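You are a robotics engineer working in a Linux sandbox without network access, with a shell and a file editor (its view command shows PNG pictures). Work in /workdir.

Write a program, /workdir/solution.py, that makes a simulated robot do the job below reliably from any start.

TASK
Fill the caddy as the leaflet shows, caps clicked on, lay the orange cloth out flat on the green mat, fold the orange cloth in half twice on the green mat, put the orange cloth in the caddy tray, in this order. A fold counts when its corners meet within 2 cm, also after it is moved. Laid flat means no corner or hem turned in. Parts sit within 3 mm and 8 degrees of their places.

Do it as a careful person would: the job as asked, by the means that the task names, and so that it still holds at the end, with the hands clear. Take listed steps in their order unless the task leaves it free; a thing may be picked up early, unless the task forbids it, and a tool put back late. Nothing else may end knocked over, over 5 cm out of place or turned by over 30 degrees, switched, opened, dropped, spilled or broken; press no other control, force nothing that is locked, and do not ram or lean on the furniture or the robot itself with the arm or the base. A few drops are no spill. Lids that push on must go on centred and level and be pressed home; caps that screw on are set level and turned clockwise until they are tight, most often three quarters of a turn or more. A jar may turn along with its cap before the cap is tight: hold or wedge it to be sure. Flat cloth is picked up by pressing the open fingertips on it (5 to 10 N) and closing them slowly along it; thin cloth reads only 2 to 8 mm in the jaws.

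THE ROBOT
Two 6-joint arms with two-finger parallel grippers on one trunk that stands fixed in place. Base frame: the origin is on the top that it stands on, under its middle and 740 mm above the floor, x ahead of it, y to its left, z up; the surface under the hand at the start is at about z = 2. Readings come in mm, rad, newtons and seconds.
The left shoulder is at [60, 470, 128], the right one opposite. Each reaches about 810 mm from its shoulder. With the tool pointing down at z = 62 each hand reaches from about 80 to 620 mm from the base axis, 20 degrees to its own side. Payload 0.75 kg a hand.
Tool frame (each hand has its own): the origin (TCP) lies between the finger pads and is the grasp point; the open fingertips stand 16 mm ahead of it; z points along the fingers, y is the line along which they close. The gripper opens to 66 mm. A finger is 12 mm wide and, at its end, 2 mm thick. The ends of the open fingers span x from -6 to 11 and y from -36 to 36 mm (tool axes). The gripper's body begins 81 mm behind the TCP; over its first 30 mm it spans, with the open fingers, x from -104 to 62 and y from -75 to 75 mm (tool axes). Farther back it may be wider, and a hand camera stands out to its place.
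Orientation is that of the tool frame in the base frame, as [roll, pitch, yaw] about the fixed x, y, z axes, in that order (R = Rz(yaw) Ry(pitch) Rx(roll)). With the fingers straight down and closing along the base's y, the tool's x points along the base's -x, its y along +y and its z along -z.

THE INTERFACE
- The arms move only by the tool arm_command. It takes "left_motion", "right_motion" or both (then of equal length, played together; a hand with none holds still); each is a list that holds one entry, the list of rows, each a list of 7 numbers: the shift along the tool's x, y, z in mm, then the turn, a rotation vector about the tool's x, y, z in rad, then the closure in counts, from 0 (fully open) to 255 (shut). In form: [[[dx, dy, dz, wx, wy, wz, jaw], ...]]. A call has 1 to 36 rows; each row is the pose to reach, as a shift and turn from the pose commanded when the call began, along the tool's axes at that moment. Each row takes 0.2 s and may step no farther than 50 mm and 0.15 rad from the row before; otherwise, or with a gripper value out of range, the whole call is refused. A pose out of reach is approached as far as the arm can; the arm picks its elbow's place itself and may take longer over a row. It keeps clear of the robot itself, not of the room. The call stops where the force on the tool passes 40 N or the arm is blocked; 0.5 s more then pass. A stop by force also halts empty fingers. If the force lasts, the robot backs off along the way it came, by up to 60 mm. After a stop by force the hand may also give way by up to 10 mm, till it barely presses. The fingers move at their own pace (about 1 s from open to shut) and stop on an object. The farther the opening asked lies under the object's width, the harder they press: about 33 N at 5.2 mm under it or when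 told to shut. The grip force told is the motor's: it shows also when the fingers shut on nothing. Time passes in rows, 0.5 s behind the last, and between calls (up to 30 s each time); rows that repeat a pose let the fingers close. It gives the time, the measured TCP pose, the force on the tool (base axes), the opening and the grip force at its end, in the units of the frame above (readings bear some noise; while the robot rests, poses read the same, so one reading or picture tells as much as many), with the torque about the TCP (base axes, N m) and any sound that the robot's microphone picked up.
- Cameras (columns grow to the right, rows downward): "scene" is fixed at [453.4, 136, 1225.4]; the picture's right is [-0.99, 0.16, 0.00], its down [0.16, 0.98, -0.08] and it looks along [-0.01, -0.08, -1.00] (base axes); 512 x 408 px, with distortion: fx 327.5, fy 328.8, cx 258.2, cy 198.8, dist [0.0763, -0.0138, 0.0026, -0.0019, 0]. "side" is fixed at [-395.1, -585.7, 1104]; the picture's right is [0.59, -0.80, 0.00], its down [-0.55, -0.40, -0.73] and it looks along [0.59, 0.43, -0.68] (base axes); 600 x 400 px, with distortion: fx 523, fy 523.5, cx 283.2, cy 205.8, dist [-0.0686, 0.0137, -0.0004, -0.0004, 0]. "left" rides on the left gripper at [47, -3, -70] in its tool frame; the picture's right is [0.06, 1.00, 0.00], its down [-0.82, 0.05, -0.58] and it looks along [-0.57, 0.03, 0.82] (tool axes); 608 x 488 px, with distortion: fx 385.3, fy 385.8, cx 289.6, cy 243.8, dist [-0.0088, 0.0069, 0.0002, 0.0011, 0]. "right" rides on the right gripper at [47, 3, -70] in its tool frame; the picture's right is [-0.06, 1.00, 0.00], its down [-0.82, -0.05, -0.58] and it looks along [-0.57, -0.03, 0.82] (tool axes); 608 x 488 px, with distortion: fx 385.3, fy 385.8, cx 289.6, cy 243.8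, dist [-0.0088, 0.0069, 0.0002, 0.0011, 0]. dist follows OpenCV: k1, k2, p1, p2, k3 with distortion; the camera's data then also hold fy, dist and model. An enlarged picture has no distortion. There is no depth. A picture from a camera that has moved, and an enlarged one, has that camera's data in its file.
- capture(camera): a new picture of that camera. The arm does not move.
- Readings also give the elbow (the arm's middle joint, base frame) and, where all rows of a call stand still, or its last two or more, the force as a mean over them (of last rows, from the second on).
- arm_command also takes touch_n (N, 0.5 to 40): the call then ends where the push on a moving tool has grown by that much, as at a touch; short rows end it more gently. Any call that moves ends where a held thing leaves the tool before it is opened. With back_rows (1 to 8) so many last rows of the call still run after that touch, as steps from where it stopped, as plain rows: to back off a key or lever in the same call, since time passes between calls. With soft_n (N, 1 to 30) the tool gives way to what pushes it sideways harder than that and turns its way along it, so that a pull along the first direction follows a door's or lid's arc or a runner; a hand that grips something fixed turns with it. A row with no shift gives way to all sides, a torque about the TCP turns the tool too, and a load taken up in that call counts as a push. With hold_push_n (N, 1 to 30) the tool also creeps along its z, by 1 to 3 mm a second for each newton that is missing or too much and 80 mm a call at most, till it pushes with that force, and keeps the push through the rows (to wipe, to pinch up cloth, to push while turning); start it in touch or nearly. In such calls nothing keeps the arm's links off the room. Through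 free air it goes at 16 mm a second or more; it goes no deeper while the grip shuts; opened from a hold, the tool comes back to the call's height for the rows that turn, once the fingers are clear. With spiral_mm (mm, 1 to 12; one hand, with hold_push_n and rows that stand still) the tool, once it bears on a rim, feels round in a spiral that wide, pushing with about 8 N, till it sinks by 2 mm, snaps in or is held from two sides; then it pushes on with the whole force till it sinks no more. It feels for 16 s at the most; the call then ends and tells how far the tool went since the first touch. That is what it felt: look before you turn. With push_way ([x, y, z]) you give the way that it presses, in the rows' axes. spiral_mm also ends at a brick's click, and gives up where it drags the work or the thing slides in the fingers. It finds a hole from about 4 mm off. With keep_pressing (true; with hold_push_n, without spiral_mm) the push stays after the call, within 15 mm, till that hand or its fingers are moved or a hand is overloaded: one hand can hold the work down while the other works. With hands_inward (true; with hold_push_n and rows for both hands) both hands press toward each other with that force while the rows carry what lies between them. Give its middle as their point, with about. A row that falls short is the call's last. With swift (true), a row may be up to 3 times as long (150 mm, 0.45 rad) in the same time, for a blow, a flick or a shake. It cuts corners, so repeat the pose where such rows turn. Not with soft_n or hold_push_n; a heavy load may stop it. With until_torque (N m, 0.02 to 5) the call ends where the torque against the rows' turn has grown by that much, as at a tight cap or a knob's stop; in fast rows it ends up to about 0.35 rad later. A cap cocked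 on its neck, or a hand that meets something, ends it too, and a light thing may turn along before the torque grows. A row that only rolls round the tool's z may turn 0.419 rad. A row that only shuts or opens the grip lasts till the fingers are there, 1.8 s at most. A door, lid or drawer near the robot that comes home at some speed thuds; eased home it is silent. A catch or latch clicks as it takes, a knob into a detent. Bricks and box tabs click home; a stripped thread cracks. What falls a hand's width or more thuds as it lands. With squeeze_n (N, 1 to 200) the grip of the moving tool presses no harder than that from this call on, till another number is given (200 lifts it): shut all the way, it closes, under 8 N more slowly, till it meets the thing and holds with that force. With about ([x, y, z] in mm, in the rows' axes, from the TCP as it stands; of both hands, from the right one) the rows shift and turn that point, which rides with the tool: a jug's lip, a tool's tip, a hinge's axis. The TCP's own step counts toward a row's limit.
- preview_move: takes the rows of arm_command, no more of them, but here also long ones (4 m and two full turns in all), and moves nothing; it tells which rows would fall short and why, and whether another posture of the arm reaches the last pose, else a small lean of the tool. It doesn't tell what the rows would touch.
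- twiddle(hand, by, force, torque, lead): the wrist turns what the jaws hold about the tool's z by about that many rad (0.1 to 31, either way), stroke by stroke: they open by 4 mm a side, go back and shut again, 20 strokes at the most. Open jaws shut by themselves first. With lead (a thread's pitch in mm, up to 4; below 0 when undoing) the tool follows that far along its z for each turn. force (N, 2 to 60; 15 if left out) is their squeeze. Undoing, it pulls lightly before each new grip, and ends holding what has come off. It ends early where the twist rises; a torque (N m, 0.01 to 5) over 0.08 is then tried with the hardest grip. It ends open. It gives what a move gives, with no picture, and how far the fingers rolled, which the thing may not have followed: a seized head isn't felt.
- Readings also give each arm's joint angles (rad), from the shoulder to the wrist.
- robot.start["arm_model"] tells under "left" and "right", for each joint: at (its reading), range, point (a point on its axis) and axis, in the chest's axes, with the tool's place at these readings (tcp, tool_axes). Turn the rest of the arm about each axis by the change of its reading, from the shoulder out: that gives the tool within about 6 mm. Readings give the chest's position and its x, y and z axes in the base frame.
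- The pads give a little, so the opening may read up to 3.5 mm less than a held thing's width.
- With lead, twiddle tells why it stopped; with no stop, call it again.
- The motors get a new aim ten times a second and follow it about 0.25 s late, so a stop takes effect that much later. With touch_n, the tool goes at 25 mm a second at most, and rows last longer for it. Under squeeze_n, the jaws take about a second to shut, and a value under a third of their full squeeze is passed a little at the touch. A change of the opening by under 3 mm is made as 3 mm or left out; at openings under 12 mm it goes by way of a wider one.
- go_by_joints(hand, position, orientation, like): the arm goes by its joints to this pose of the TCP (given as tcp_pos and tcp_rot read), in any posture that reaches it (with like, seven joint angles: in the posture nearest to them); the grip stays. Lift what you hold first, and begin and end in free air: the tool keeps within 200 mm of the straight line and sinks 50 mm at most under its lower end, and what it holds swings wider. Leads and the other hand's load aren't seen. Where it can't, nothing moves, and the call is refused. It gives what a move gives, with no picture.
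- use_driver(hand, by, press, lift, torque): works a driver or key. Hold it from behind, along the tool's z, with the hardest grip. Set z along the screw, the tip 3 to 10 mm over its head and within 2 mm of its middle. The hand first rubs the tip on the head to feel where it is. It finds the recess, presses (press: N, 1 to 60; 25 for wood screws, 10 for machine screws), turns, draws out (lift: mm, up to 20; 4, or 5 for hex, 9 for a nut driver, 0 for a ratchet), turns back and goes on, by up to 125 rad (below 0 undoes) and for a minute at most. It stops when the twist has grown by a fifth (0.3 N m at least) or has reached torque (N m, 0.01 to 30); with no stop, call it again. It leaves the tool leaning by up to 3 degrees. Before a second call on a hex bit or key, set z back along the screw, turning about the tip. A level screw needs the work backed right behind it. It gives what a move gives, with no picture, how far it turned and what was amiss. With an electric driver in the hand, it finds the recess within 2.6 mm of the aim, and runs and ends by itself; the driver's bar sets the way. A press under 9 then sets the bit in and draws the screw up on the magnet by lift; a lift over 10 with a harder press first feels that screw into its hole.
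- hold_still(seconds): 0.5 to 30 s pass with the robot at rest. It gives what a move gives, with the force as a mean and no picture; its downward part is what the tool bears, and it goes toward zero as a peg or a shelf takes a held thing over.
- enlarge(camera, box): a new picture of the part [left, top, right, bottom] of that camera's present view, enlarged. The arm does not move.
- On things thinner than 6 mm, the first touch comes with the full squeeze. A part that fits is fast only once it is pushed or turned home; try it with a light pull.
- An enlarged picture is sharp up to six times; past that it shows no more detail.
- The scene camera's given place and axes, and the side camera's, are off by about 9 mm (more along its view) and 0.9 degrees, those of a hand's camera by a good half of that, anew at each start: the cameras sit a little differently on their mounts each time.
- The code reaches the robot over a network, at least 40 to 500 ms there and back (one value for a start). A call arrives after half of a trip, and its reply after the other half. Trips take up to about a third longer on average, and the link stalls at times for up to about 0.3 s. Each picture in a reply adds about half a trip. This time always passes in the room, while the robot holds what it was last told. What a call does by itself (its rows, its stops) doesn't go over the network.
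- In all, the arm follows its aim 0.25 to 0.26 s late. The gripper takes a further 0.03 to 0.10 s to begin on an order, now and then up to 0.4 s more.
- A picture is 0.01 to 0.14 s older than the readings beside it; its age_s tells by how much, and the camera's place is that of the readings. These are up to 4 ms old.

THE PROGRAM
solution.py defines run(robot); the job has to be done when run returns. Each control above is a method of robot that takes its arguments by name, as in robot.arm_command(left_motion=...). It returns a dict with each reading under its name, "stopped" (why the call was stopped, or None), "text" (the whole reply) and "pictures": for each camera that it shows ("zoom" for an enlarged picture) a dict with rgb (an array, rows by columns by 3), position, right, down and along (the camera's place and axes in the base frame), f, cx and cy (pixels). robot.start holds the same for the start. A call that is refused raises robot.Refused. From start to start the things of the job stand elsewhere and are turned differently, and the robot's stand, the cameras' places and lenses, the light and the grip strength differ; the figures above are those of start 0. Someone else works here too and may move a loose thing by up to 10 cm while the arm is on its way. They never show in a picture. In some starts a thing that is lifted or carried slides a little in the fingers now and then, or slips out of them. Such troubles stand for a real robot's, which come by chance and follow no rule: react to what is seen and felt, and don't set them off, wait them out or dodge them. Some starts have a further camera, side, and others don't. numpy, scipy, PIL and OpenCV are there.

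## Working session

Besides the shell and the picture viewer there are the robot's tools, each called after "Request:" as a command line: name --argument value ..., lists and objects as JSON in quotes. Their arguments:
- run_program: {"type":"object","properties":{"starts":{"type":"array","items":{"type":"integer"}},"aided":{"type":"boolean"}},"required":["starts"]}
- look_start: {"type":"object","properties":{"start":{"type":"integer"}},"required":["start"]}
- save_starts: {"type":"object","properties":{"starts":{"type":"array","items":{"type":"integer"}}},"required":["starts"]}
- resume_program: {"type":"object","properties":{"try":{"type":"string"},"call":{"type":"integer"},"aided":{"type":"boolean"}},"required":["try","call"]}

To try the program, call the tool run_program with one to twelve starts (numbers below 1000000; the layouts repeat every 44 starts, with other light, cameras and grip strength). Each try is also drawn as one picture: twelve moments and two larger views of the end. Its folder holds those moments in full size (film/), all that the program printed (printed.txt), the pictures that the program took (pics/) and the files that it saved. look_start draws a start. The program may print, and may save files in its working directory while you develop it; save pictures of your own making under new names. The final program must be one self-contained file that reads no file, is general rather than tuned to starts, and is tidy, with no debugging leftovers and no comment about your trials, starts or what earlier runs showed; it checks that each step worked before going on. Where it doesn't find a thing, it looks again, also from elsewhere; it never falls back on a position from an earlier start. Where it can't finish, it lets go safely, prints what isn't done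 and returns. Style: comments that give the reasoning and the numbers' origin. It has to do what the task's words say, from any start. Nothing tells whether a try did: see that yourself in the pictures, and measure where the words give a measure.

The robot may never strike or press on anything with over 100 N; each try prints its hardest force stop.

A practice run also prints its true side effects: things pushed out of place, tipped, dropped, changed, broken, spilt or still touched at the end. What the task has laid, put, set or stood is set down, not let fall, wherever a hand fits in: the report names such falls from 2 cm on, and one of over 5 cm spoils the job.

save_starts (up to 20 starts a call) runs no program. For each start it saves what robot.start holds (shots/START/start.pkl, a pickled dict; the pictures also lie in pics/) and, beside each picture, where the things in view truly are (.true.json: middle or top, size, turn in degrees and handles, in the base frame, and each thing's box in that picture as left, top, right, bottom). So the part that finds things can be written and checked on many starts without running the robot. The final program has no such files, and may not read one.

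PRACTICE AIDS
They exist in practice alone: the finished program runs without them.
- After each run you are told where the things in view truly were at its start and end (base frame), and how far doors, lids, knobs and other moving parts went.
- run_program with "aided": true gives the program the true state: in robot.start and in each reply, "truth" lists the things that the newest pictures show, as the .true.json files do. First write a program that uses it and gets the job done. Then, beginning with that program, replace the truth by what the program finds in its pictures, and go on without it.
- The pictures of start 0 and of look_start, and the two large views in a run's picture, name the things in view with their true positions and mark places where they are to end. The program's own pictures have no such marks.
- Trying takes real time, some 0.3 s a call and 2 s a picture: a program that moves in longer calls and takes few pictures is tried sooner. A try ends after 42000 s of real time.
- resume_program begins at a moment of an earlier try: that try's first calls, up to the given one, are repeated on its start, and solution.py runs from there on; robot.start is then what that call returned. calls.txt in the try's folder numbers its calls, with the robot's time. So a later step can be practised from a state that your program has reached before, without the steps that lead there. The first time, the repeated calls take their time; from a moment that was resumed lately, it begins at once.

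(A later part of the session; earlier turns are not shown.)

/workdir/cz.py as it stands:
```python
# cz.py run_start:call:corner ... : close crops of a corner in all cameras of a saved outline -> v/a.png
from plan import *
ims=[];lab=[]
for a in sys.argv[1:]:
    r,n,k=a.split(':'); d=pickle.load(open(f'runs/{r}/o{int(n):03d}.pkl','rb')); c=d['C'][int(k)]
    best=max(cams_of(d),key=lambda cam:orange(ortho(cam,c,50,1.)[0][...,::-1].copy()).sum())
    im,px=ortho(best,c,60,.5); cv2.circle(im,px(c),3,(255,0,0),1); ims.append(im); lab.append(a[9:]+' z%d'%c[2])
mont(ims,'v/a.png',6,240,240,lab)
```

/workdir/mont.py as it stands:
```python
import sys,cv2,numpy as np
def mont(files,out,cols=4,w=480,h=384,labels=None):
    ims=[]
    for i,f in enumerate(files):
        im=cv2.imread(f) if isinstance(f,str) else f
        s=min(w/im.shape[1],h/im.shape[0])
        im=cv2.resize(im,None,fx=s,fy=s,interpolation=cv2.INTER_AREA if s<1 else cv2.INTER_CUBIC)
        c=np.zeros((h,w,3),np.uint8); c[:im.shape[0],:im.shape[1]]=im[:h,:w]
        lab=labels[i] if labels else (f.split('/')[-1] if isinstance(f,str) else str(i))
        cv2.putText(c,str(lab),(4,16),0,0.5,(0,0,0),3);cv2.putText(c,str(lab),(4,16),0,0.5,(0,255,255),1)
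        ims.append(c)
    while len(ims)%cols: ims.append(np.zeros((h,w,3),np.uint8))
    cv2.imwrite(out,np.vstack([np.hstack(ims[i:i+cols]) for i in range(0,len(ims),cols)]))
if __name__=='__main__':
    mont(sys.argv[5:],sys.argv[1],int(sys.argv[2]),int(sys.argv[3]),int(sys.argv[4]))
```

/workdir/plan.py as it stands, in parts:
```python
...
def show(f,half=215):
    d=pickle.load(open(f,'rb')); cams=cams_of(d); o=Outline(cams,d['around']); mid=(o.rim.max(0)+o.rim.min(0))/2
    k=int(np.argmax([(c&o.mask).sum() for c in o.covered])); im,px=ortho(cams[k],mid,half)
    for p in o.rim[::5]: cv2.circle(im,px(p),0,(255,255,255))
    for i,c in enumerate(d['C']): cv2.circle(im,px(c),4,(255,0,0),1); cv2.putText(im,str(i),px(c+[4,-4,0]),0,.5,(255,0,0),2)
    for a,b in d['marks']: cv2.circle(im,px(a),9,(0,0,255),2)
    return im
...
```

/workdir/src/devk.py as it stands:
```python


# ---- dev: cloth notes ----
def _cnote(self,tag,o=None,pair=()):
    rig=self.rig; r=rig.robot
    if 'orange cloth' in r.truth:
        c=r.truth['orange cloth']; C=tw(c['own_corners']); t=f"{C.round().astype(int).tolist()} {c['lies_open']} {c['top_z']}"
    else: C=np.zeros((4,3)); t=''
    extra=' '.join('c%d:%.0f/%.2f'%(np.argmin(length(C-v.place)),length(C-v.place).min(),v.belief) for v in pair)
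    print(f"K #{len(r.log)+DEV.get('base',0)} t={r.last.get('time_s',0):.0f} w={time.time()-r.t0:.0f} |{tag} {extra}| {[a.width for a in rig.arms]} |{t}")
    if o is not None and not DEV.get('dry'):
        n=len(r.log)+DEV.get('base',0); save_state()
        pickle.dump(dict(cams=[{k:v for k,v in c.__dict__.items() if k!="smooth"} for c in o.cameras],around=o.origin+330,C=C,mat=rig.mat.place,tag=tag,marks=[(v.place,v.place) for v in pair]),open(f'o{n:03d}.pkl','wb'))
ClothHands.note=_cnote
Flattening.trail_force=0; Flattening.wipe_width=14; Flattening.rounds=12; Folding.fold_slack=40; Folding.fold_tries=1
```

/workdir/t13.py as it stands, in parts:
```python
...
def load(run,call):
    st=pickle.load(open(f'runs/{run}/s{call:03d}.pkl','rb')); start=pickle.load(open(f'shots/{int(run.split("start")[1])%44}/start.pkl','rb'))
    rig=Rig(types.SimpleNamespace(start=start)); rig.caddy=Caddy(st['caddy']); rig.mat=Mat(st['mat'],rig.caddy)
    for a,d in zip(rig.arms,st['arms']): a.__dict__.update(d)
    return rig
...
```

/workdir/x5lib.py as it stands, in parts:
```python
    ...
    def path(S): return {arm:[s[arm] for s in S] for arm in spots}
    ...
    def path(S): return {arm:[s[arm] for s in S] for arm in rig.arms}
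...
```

View /workdir/v/a.png

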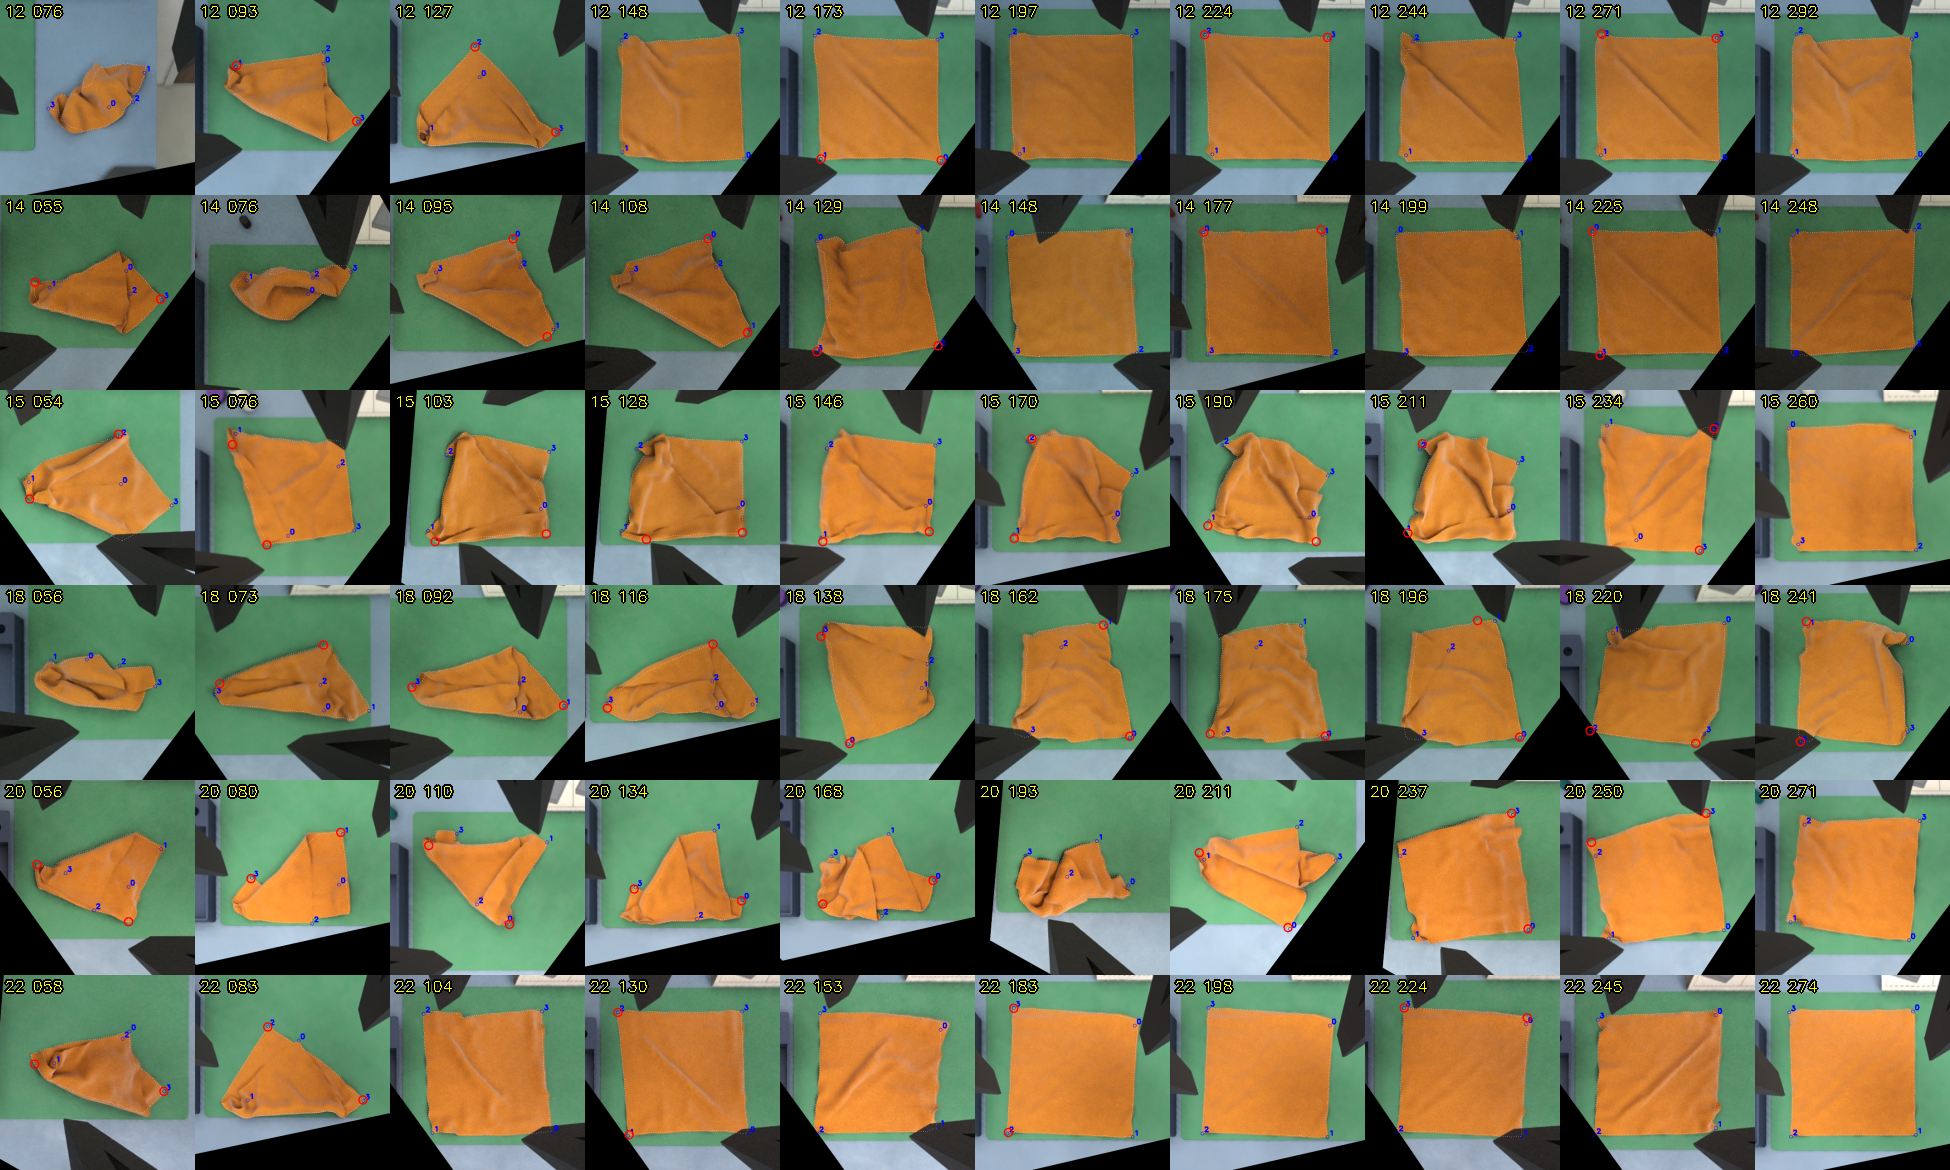

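```bash
cd /workdir && python3 cz.py 036_start12:93:1 036_start12:127:1 036_start12:148:1 036_start12:173:1 036_start12:224:1 036_start12:292:1 036_start14:129:1 036_start14:148:1 036_start14:177:1 036_start14:225:1 036_start14:248:1 036_start14:276:1 036_start22:58:1 036_start22:83:1 036_start22:104:1 036_start22:183:0 036_start22:224:0 036_start22:245:0  2>&1 | head; python3 kl.py 036 22,19 '.' | cut -c1-150 | sed -n '2,12p'; python3 kl.py 036 14,19,22 'flat|pinch|wiped|hang|box|scoop|^in|end' | cut -c1-150
```

```text
  #38 square 0.169 sides [ 68. 154.  69. 155.] flaws [2.  2.5 5.  1.8] hidden 0 [65.9, 65.9] [[290,-401,1],[372,-459,1],[306,-438,21],[321,-282,1]] 0.
  #38 trail [65.9, 65.9] [[290,-401,1],[372,-459,1],[306,-438,21],[321,-282,1]] 0.250.0
  #47 shut [65.9, 1.4] [[291,-404,1],[377,-436,1],[317,-425,36],[321,-282,1]] 0.1847.0
  #50 open [65.9, 38.9] [[401,-120,3],[329,41,4],[385,-105,3],[269,-198,3]] 0.4133.0
  #58 square 0.389 sides [ 17. 302.  66. 269.] flaws [1.8 0.7 2.9 2.3] hidden 0 [65.9, 65.9] [[401,-120,3],[331,45,6],[385,-105,3],[269,-198,3]] 0.423
  #58 pair 87 c1:43/0.62 c3:1/0.95 [65.9, 65.9] [[401,-120,3],[331,45,6],[385,-105,3],[269,-198,3]] 0.4234.0
  #69 shut [4.6, 5.1] [[401,-121,3],[333,41,3],[385,-105,3],[278,-165,3]] 0.3733.0
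  #71 taut 215 of 212 [2.1, 1.8] [[621,-61,171],[544,76,271],[634,-14,124],[550,-131,267]] 0.34302.0
  #72 laid [2.1, 1.8] [[386,-57,29],[257,72,3],[423,6,3],[253,-145,3]] 0.4431.0
  #74 open [38.2, 38.1] [[377,-41,9],[245,72,3],[408,27,3],[247,-179,3]] 0.4827.0
  #83 square 0.475 sides [190. 264.  56. 271.] flaws [0.3 1.6 2.2 2.8] hidden 0 [65.9, 65.8] [[376,-40,4],[245,71,3],[407,27,3],[243,-184,3]] 0.529.0
14  VARIANT 5 14
  #276 flat [65.4, 66.0] [[210,118,3],[485,119,9],[491,-157,3],[215,-158,5]] 0.999.0
  #284 pinch [1.8, 1.8] [[224,121,3],[470,120,9],[477,-156,3],[229,-156,5]] 0.9119.0
  #286 hang [1.8, 1.8] [[523,-36,37],[531,-54,46],[326,-230,40],[316,-214,36]] 0.14173.0
  #294 box [136. 283.] fill 0.957 hidden 0 [66.0, 66.0] [[493,-3,5],[483,-4,14],[290,-194,3],[287,-188,3]] 0.5115.0
  #300 wiped 15 [33.9, 66.0] [[493,-3,6],[477,-1,14],[299,-188,3],[287,-188,3]] 0.518.0
  #310 pinch [33.9, 1.8] [[490,-22,6],[474,-16,13],[320,-186,3],[308,-188,3]] 0.4825.0
  #314 wiped 12 [39.9, 1.8] [[490,-22,6],[476,-16,12],[322,-187,3],[309,-188,3]] 0.4825.0
  #323 pinch [1.8, 1.8] [[487,-17,5],[471,-12,13],[319,-185,3],[308,-187,3]] 0.4249.0
  #325 hang [1.8, 1.8] [[202,-116,37],[201,-96,46],[168,-100,41],[168,-105,31]] 0.1174.0
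  #333 box [151. 137.] fill 0.924 hidden 0 [66.0, 66.0] [[261,-115,3],[272,-106,3],[279,-117,4],[259,-110,6]] 0.2731.0
  #339 scoop [2.1, 66.0] [[257,-114,3],[270,-107,3],[272,-113,5],[256,-109,3]] 0.2639.0
  #340 in [2.1, 66.0] [[325,139,3],[333,146,3],[244,212,11],[238,200,11]] 0.3137.0
  #346 end [65.4, 66.0] [[324,143,3],[332,150,3],[244,214,12],[237,205,11]] 0.3230.0
19  VARIANT 5 14
  #182 flat [66.0, 66.0] [[483,-150,3],[208,-141,3],[209,135,3],[485,124,3]] 0.998.0
  #192 pinch [4.0, 1.6] [[471,-150,3],[224,-141,3],[222,135,3],[469,127,4]] 0.8919.0
  #194 hang [1.8, 1.6] [[343,-226,41],[334,-208,37],[541,-33,39],[551,-57,52]] 0.14173.0
  #202 box [134. 281.] fill 0.961 hidden 0 [65.5, 66.0] [[311,-197,3],[314,-194,3],[506,6,4],[499,4,5]] 0.5114.0
  #210 wiped 15 [33.4, 66.0] [[316,-191,4],[314,-194,3],[506,6,5],[493,2,6]] 0.5121.0
  #220 pinch [33.4, 1.3] [[333,-191,3],[335,-191,3],[506,-7,5],[492,-8,6]] 0.4925.0
  #226 wiped 12 [40.5, 1.3] [[327,-199,3],[336,-191,3],[506,-7,5],[495,-8,5]] 0.4922.0
  #236 pinch [1.8, 1.3] [[322,-192,3],[334,-189,3],[502,-3,4],[488,-3,6]] 0.4435.0
  #238 hang [1.6, 1.3] [[175,-90,32],[175,-89,26],[216,-110,35],[211,-99,42]] 0.1172.0
  #246 box [156. 142.] fill 0.903 hidden 0 [66.0, 66.0] [[277,-105,4],[258,-95,3],[274,-117,3],[288,-114,3]] 0.2722.0
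  #253 scoop [1.9, 66.0] [[273,-100,4],[258,-92,3],[274,-117,3],[288,-114,3]] 0.2640.0
  #254 in [1.9, 66.0] [[234,229,5],[237,208,5],[357,122,3],[368,134,3]] 0.3339.0
  #260 end [66.0, 66.0] [[233,234,5],[237,214,5],[357,128,3],[367,139,3]] 0.3432.0
22  VARIANT 0 14
  #274 flat [65.9, 65.6] [[513,-148,3],[242,-153,6],[238,122,3],[512,125,3]] 0.999.0
  #284 pinch [1.6, 1.4] [[502,-151,3],[259,-151,7],[257,127,3],[503,123,3]] 0.918.0
  #286 hang [1.6, 1.4] [[339,-210,43],[329,-210,40],[550,-47,37],[551,-46,42]] 0.12166.0
  #294 box [129. 278.] fill 0.934 hidden 0 [65.9, 65.9] [[306,-184,3],[316,-189,3],[508,-4,6],[503,-3,7]] 0.4826.0
  #301 wiped 14 [33.9, 65.9] [[307,-183,3],[315,-189,3],[508,-4,7],[497,-1,6]] 0.525.0
  #311 pinch [33.9, 2.1] [[336,-176,3],[346,-182,3],[506,-43,7],[499,-27,5]] 0.4530.0
  #317 wiped 11 [40.0, 2.1] [[340,-180,3],[346,-182,3],[507,-43,7],[500,-27,5]] 0.4428.0
  #326 pinch [6.6, 2.1] [[333,-177,3],[338,-179,3],[504,-36,7],[493,-18,4]] 0.4329.0
  #328 hang [1.8, 1.9] [[183,-82,45],[185,-88,37],[202,-127,50],[227,-125,73]] 0.11180.0
  #336 box [148. 162.] fill 0.838 hidden 0 [65.9, 65.8] [[278,-96,4],[279,-102,3],[289,-134,3],[318,-128,3]] 0.2828.0
  #344 scoop [8.3, 65.8] [[276,-94,4],[276,-100,3],[286,-135,3],[316,-130,3]] 0.2626.0
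  #345 in [8.2, 65.8] [[252,228,5],[255,211,8],[356,138,9],[367,149,9]] 0.3332.0
  #351 end [65.9, 65.8] [[251,229,5],[255,212,8],[355,139,9],[366,151,9]] 0.3333.0
```

View /workdir/v/a.png

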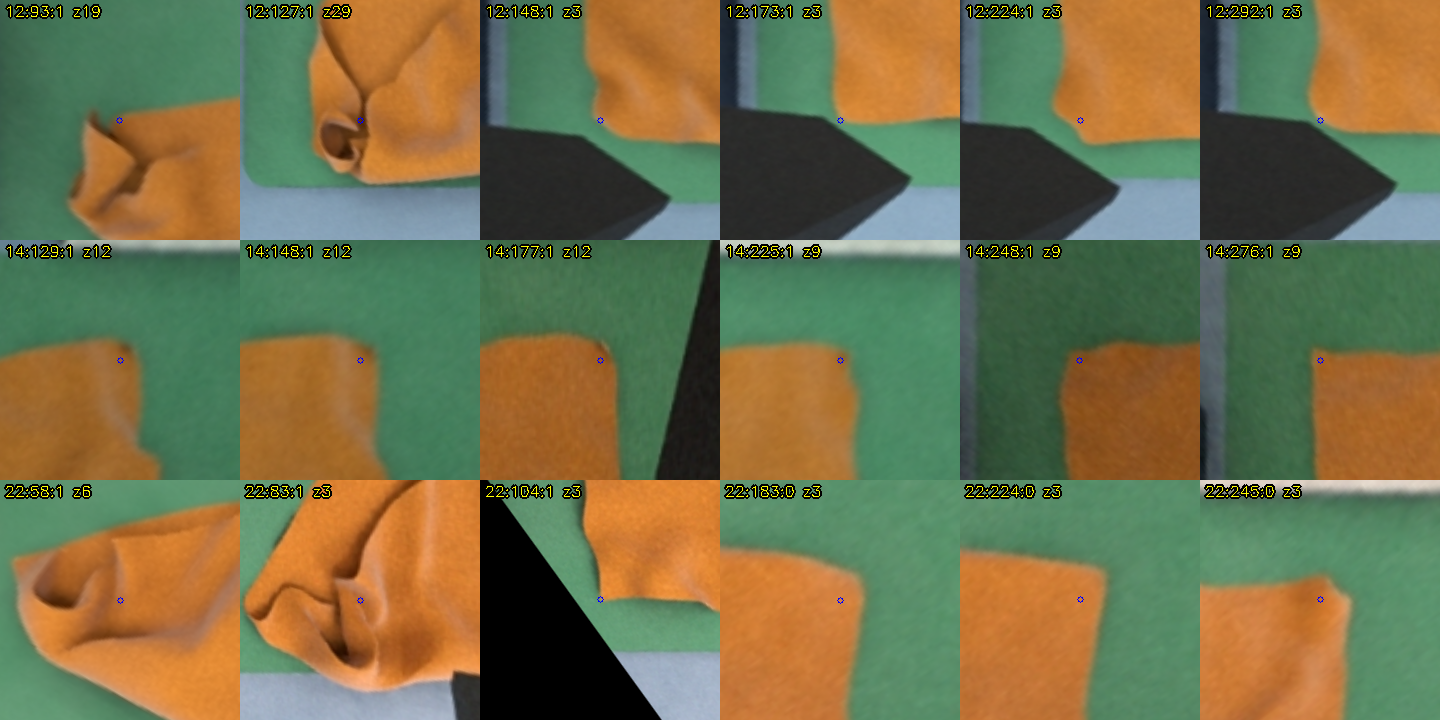

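```bash
cd /workdir
python3 - <<'EOF' 2>&1 | head
from plan import *
ims=[];lab=[]
for s,n1,n2 in ((14,294,333),(19,202,246),(22,294,336)):
    r=f'runs/036_start{s}'; log=pickle.load(open(r+'/log.pkl','rb')); caps=[k+1 for k,d in enumerate(log) if d['call']=='capture']; files=[f for f in sorted(glob.glob(r+'/pics/*.png')) if not os.path.basename(f).startswith('000_')]
    sel=[(k,f) for k,f in zip(caps,files) if n1<k<n2-3]
    d=pickle.load(open(f'{r}/o{n1}.pkl','rb')); ims.append(show(f'{r}/o{n1}.pkl',165)); lab.append(f'{s} f1')
    for k,f in sel[:2]: ims.append(cv2.imread(f)[40:420,100:480]); lab.append(f'{k} '+f[-9:-4])
    d=pickle.load(open(f'{r}/o{n2}.pkl','rb')); ims.append(show(f'{r}/o{n2}.pkl',105)); lab.append('f2')
mont(ims,'v/a.png',4,380,380,lab)
EOF
```

```text
(no output)
```

```bash
cd /workdir && wc -l src/*.py && cat mk.sh && cat x30.py
```

```text
   300 src/a_core.py
   334 src/b_sight.py
   271 src/c_rig.py
   315 src/d_parts.py
    76 src/dev.py
    20 src/devc.py
    15 src/devk.py
   444 src/e_caddy.py
   499 src/f_cloth.py
   149 src/g_fold.py
  2423 total
#!/bin/bash
# usage: mk.sh xN.py  -> solution.py (dev build)
cat src/[a-z]_*.py src/dev.py src/devc.py src/devk.py "$@" > solution.py && python3 -c "import ast;ast.parse(open('solution.py').read())"
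def job(rig):
    r=rig.robot; r.quiet=True; rig.survey(); save_state(); rig.caddy.empty=set(); w=Folding(rig)
    k=int(abs(r.start['right_tcp_pos'][0])*10)
    w.trail_force=[0,5][k%2]; w.wipe_width=[14,30][k//2%2]; print('VARIANT',w.trail_force,w.wipe_width)
    o=w.fold(rig.mat.world([0,-330,0])); w.carry(o); o=w.look(rig.caddy.world(TRAY_MIDDLE)); w.note('end',o)
def run(robot): dev_run(robot,job)
```

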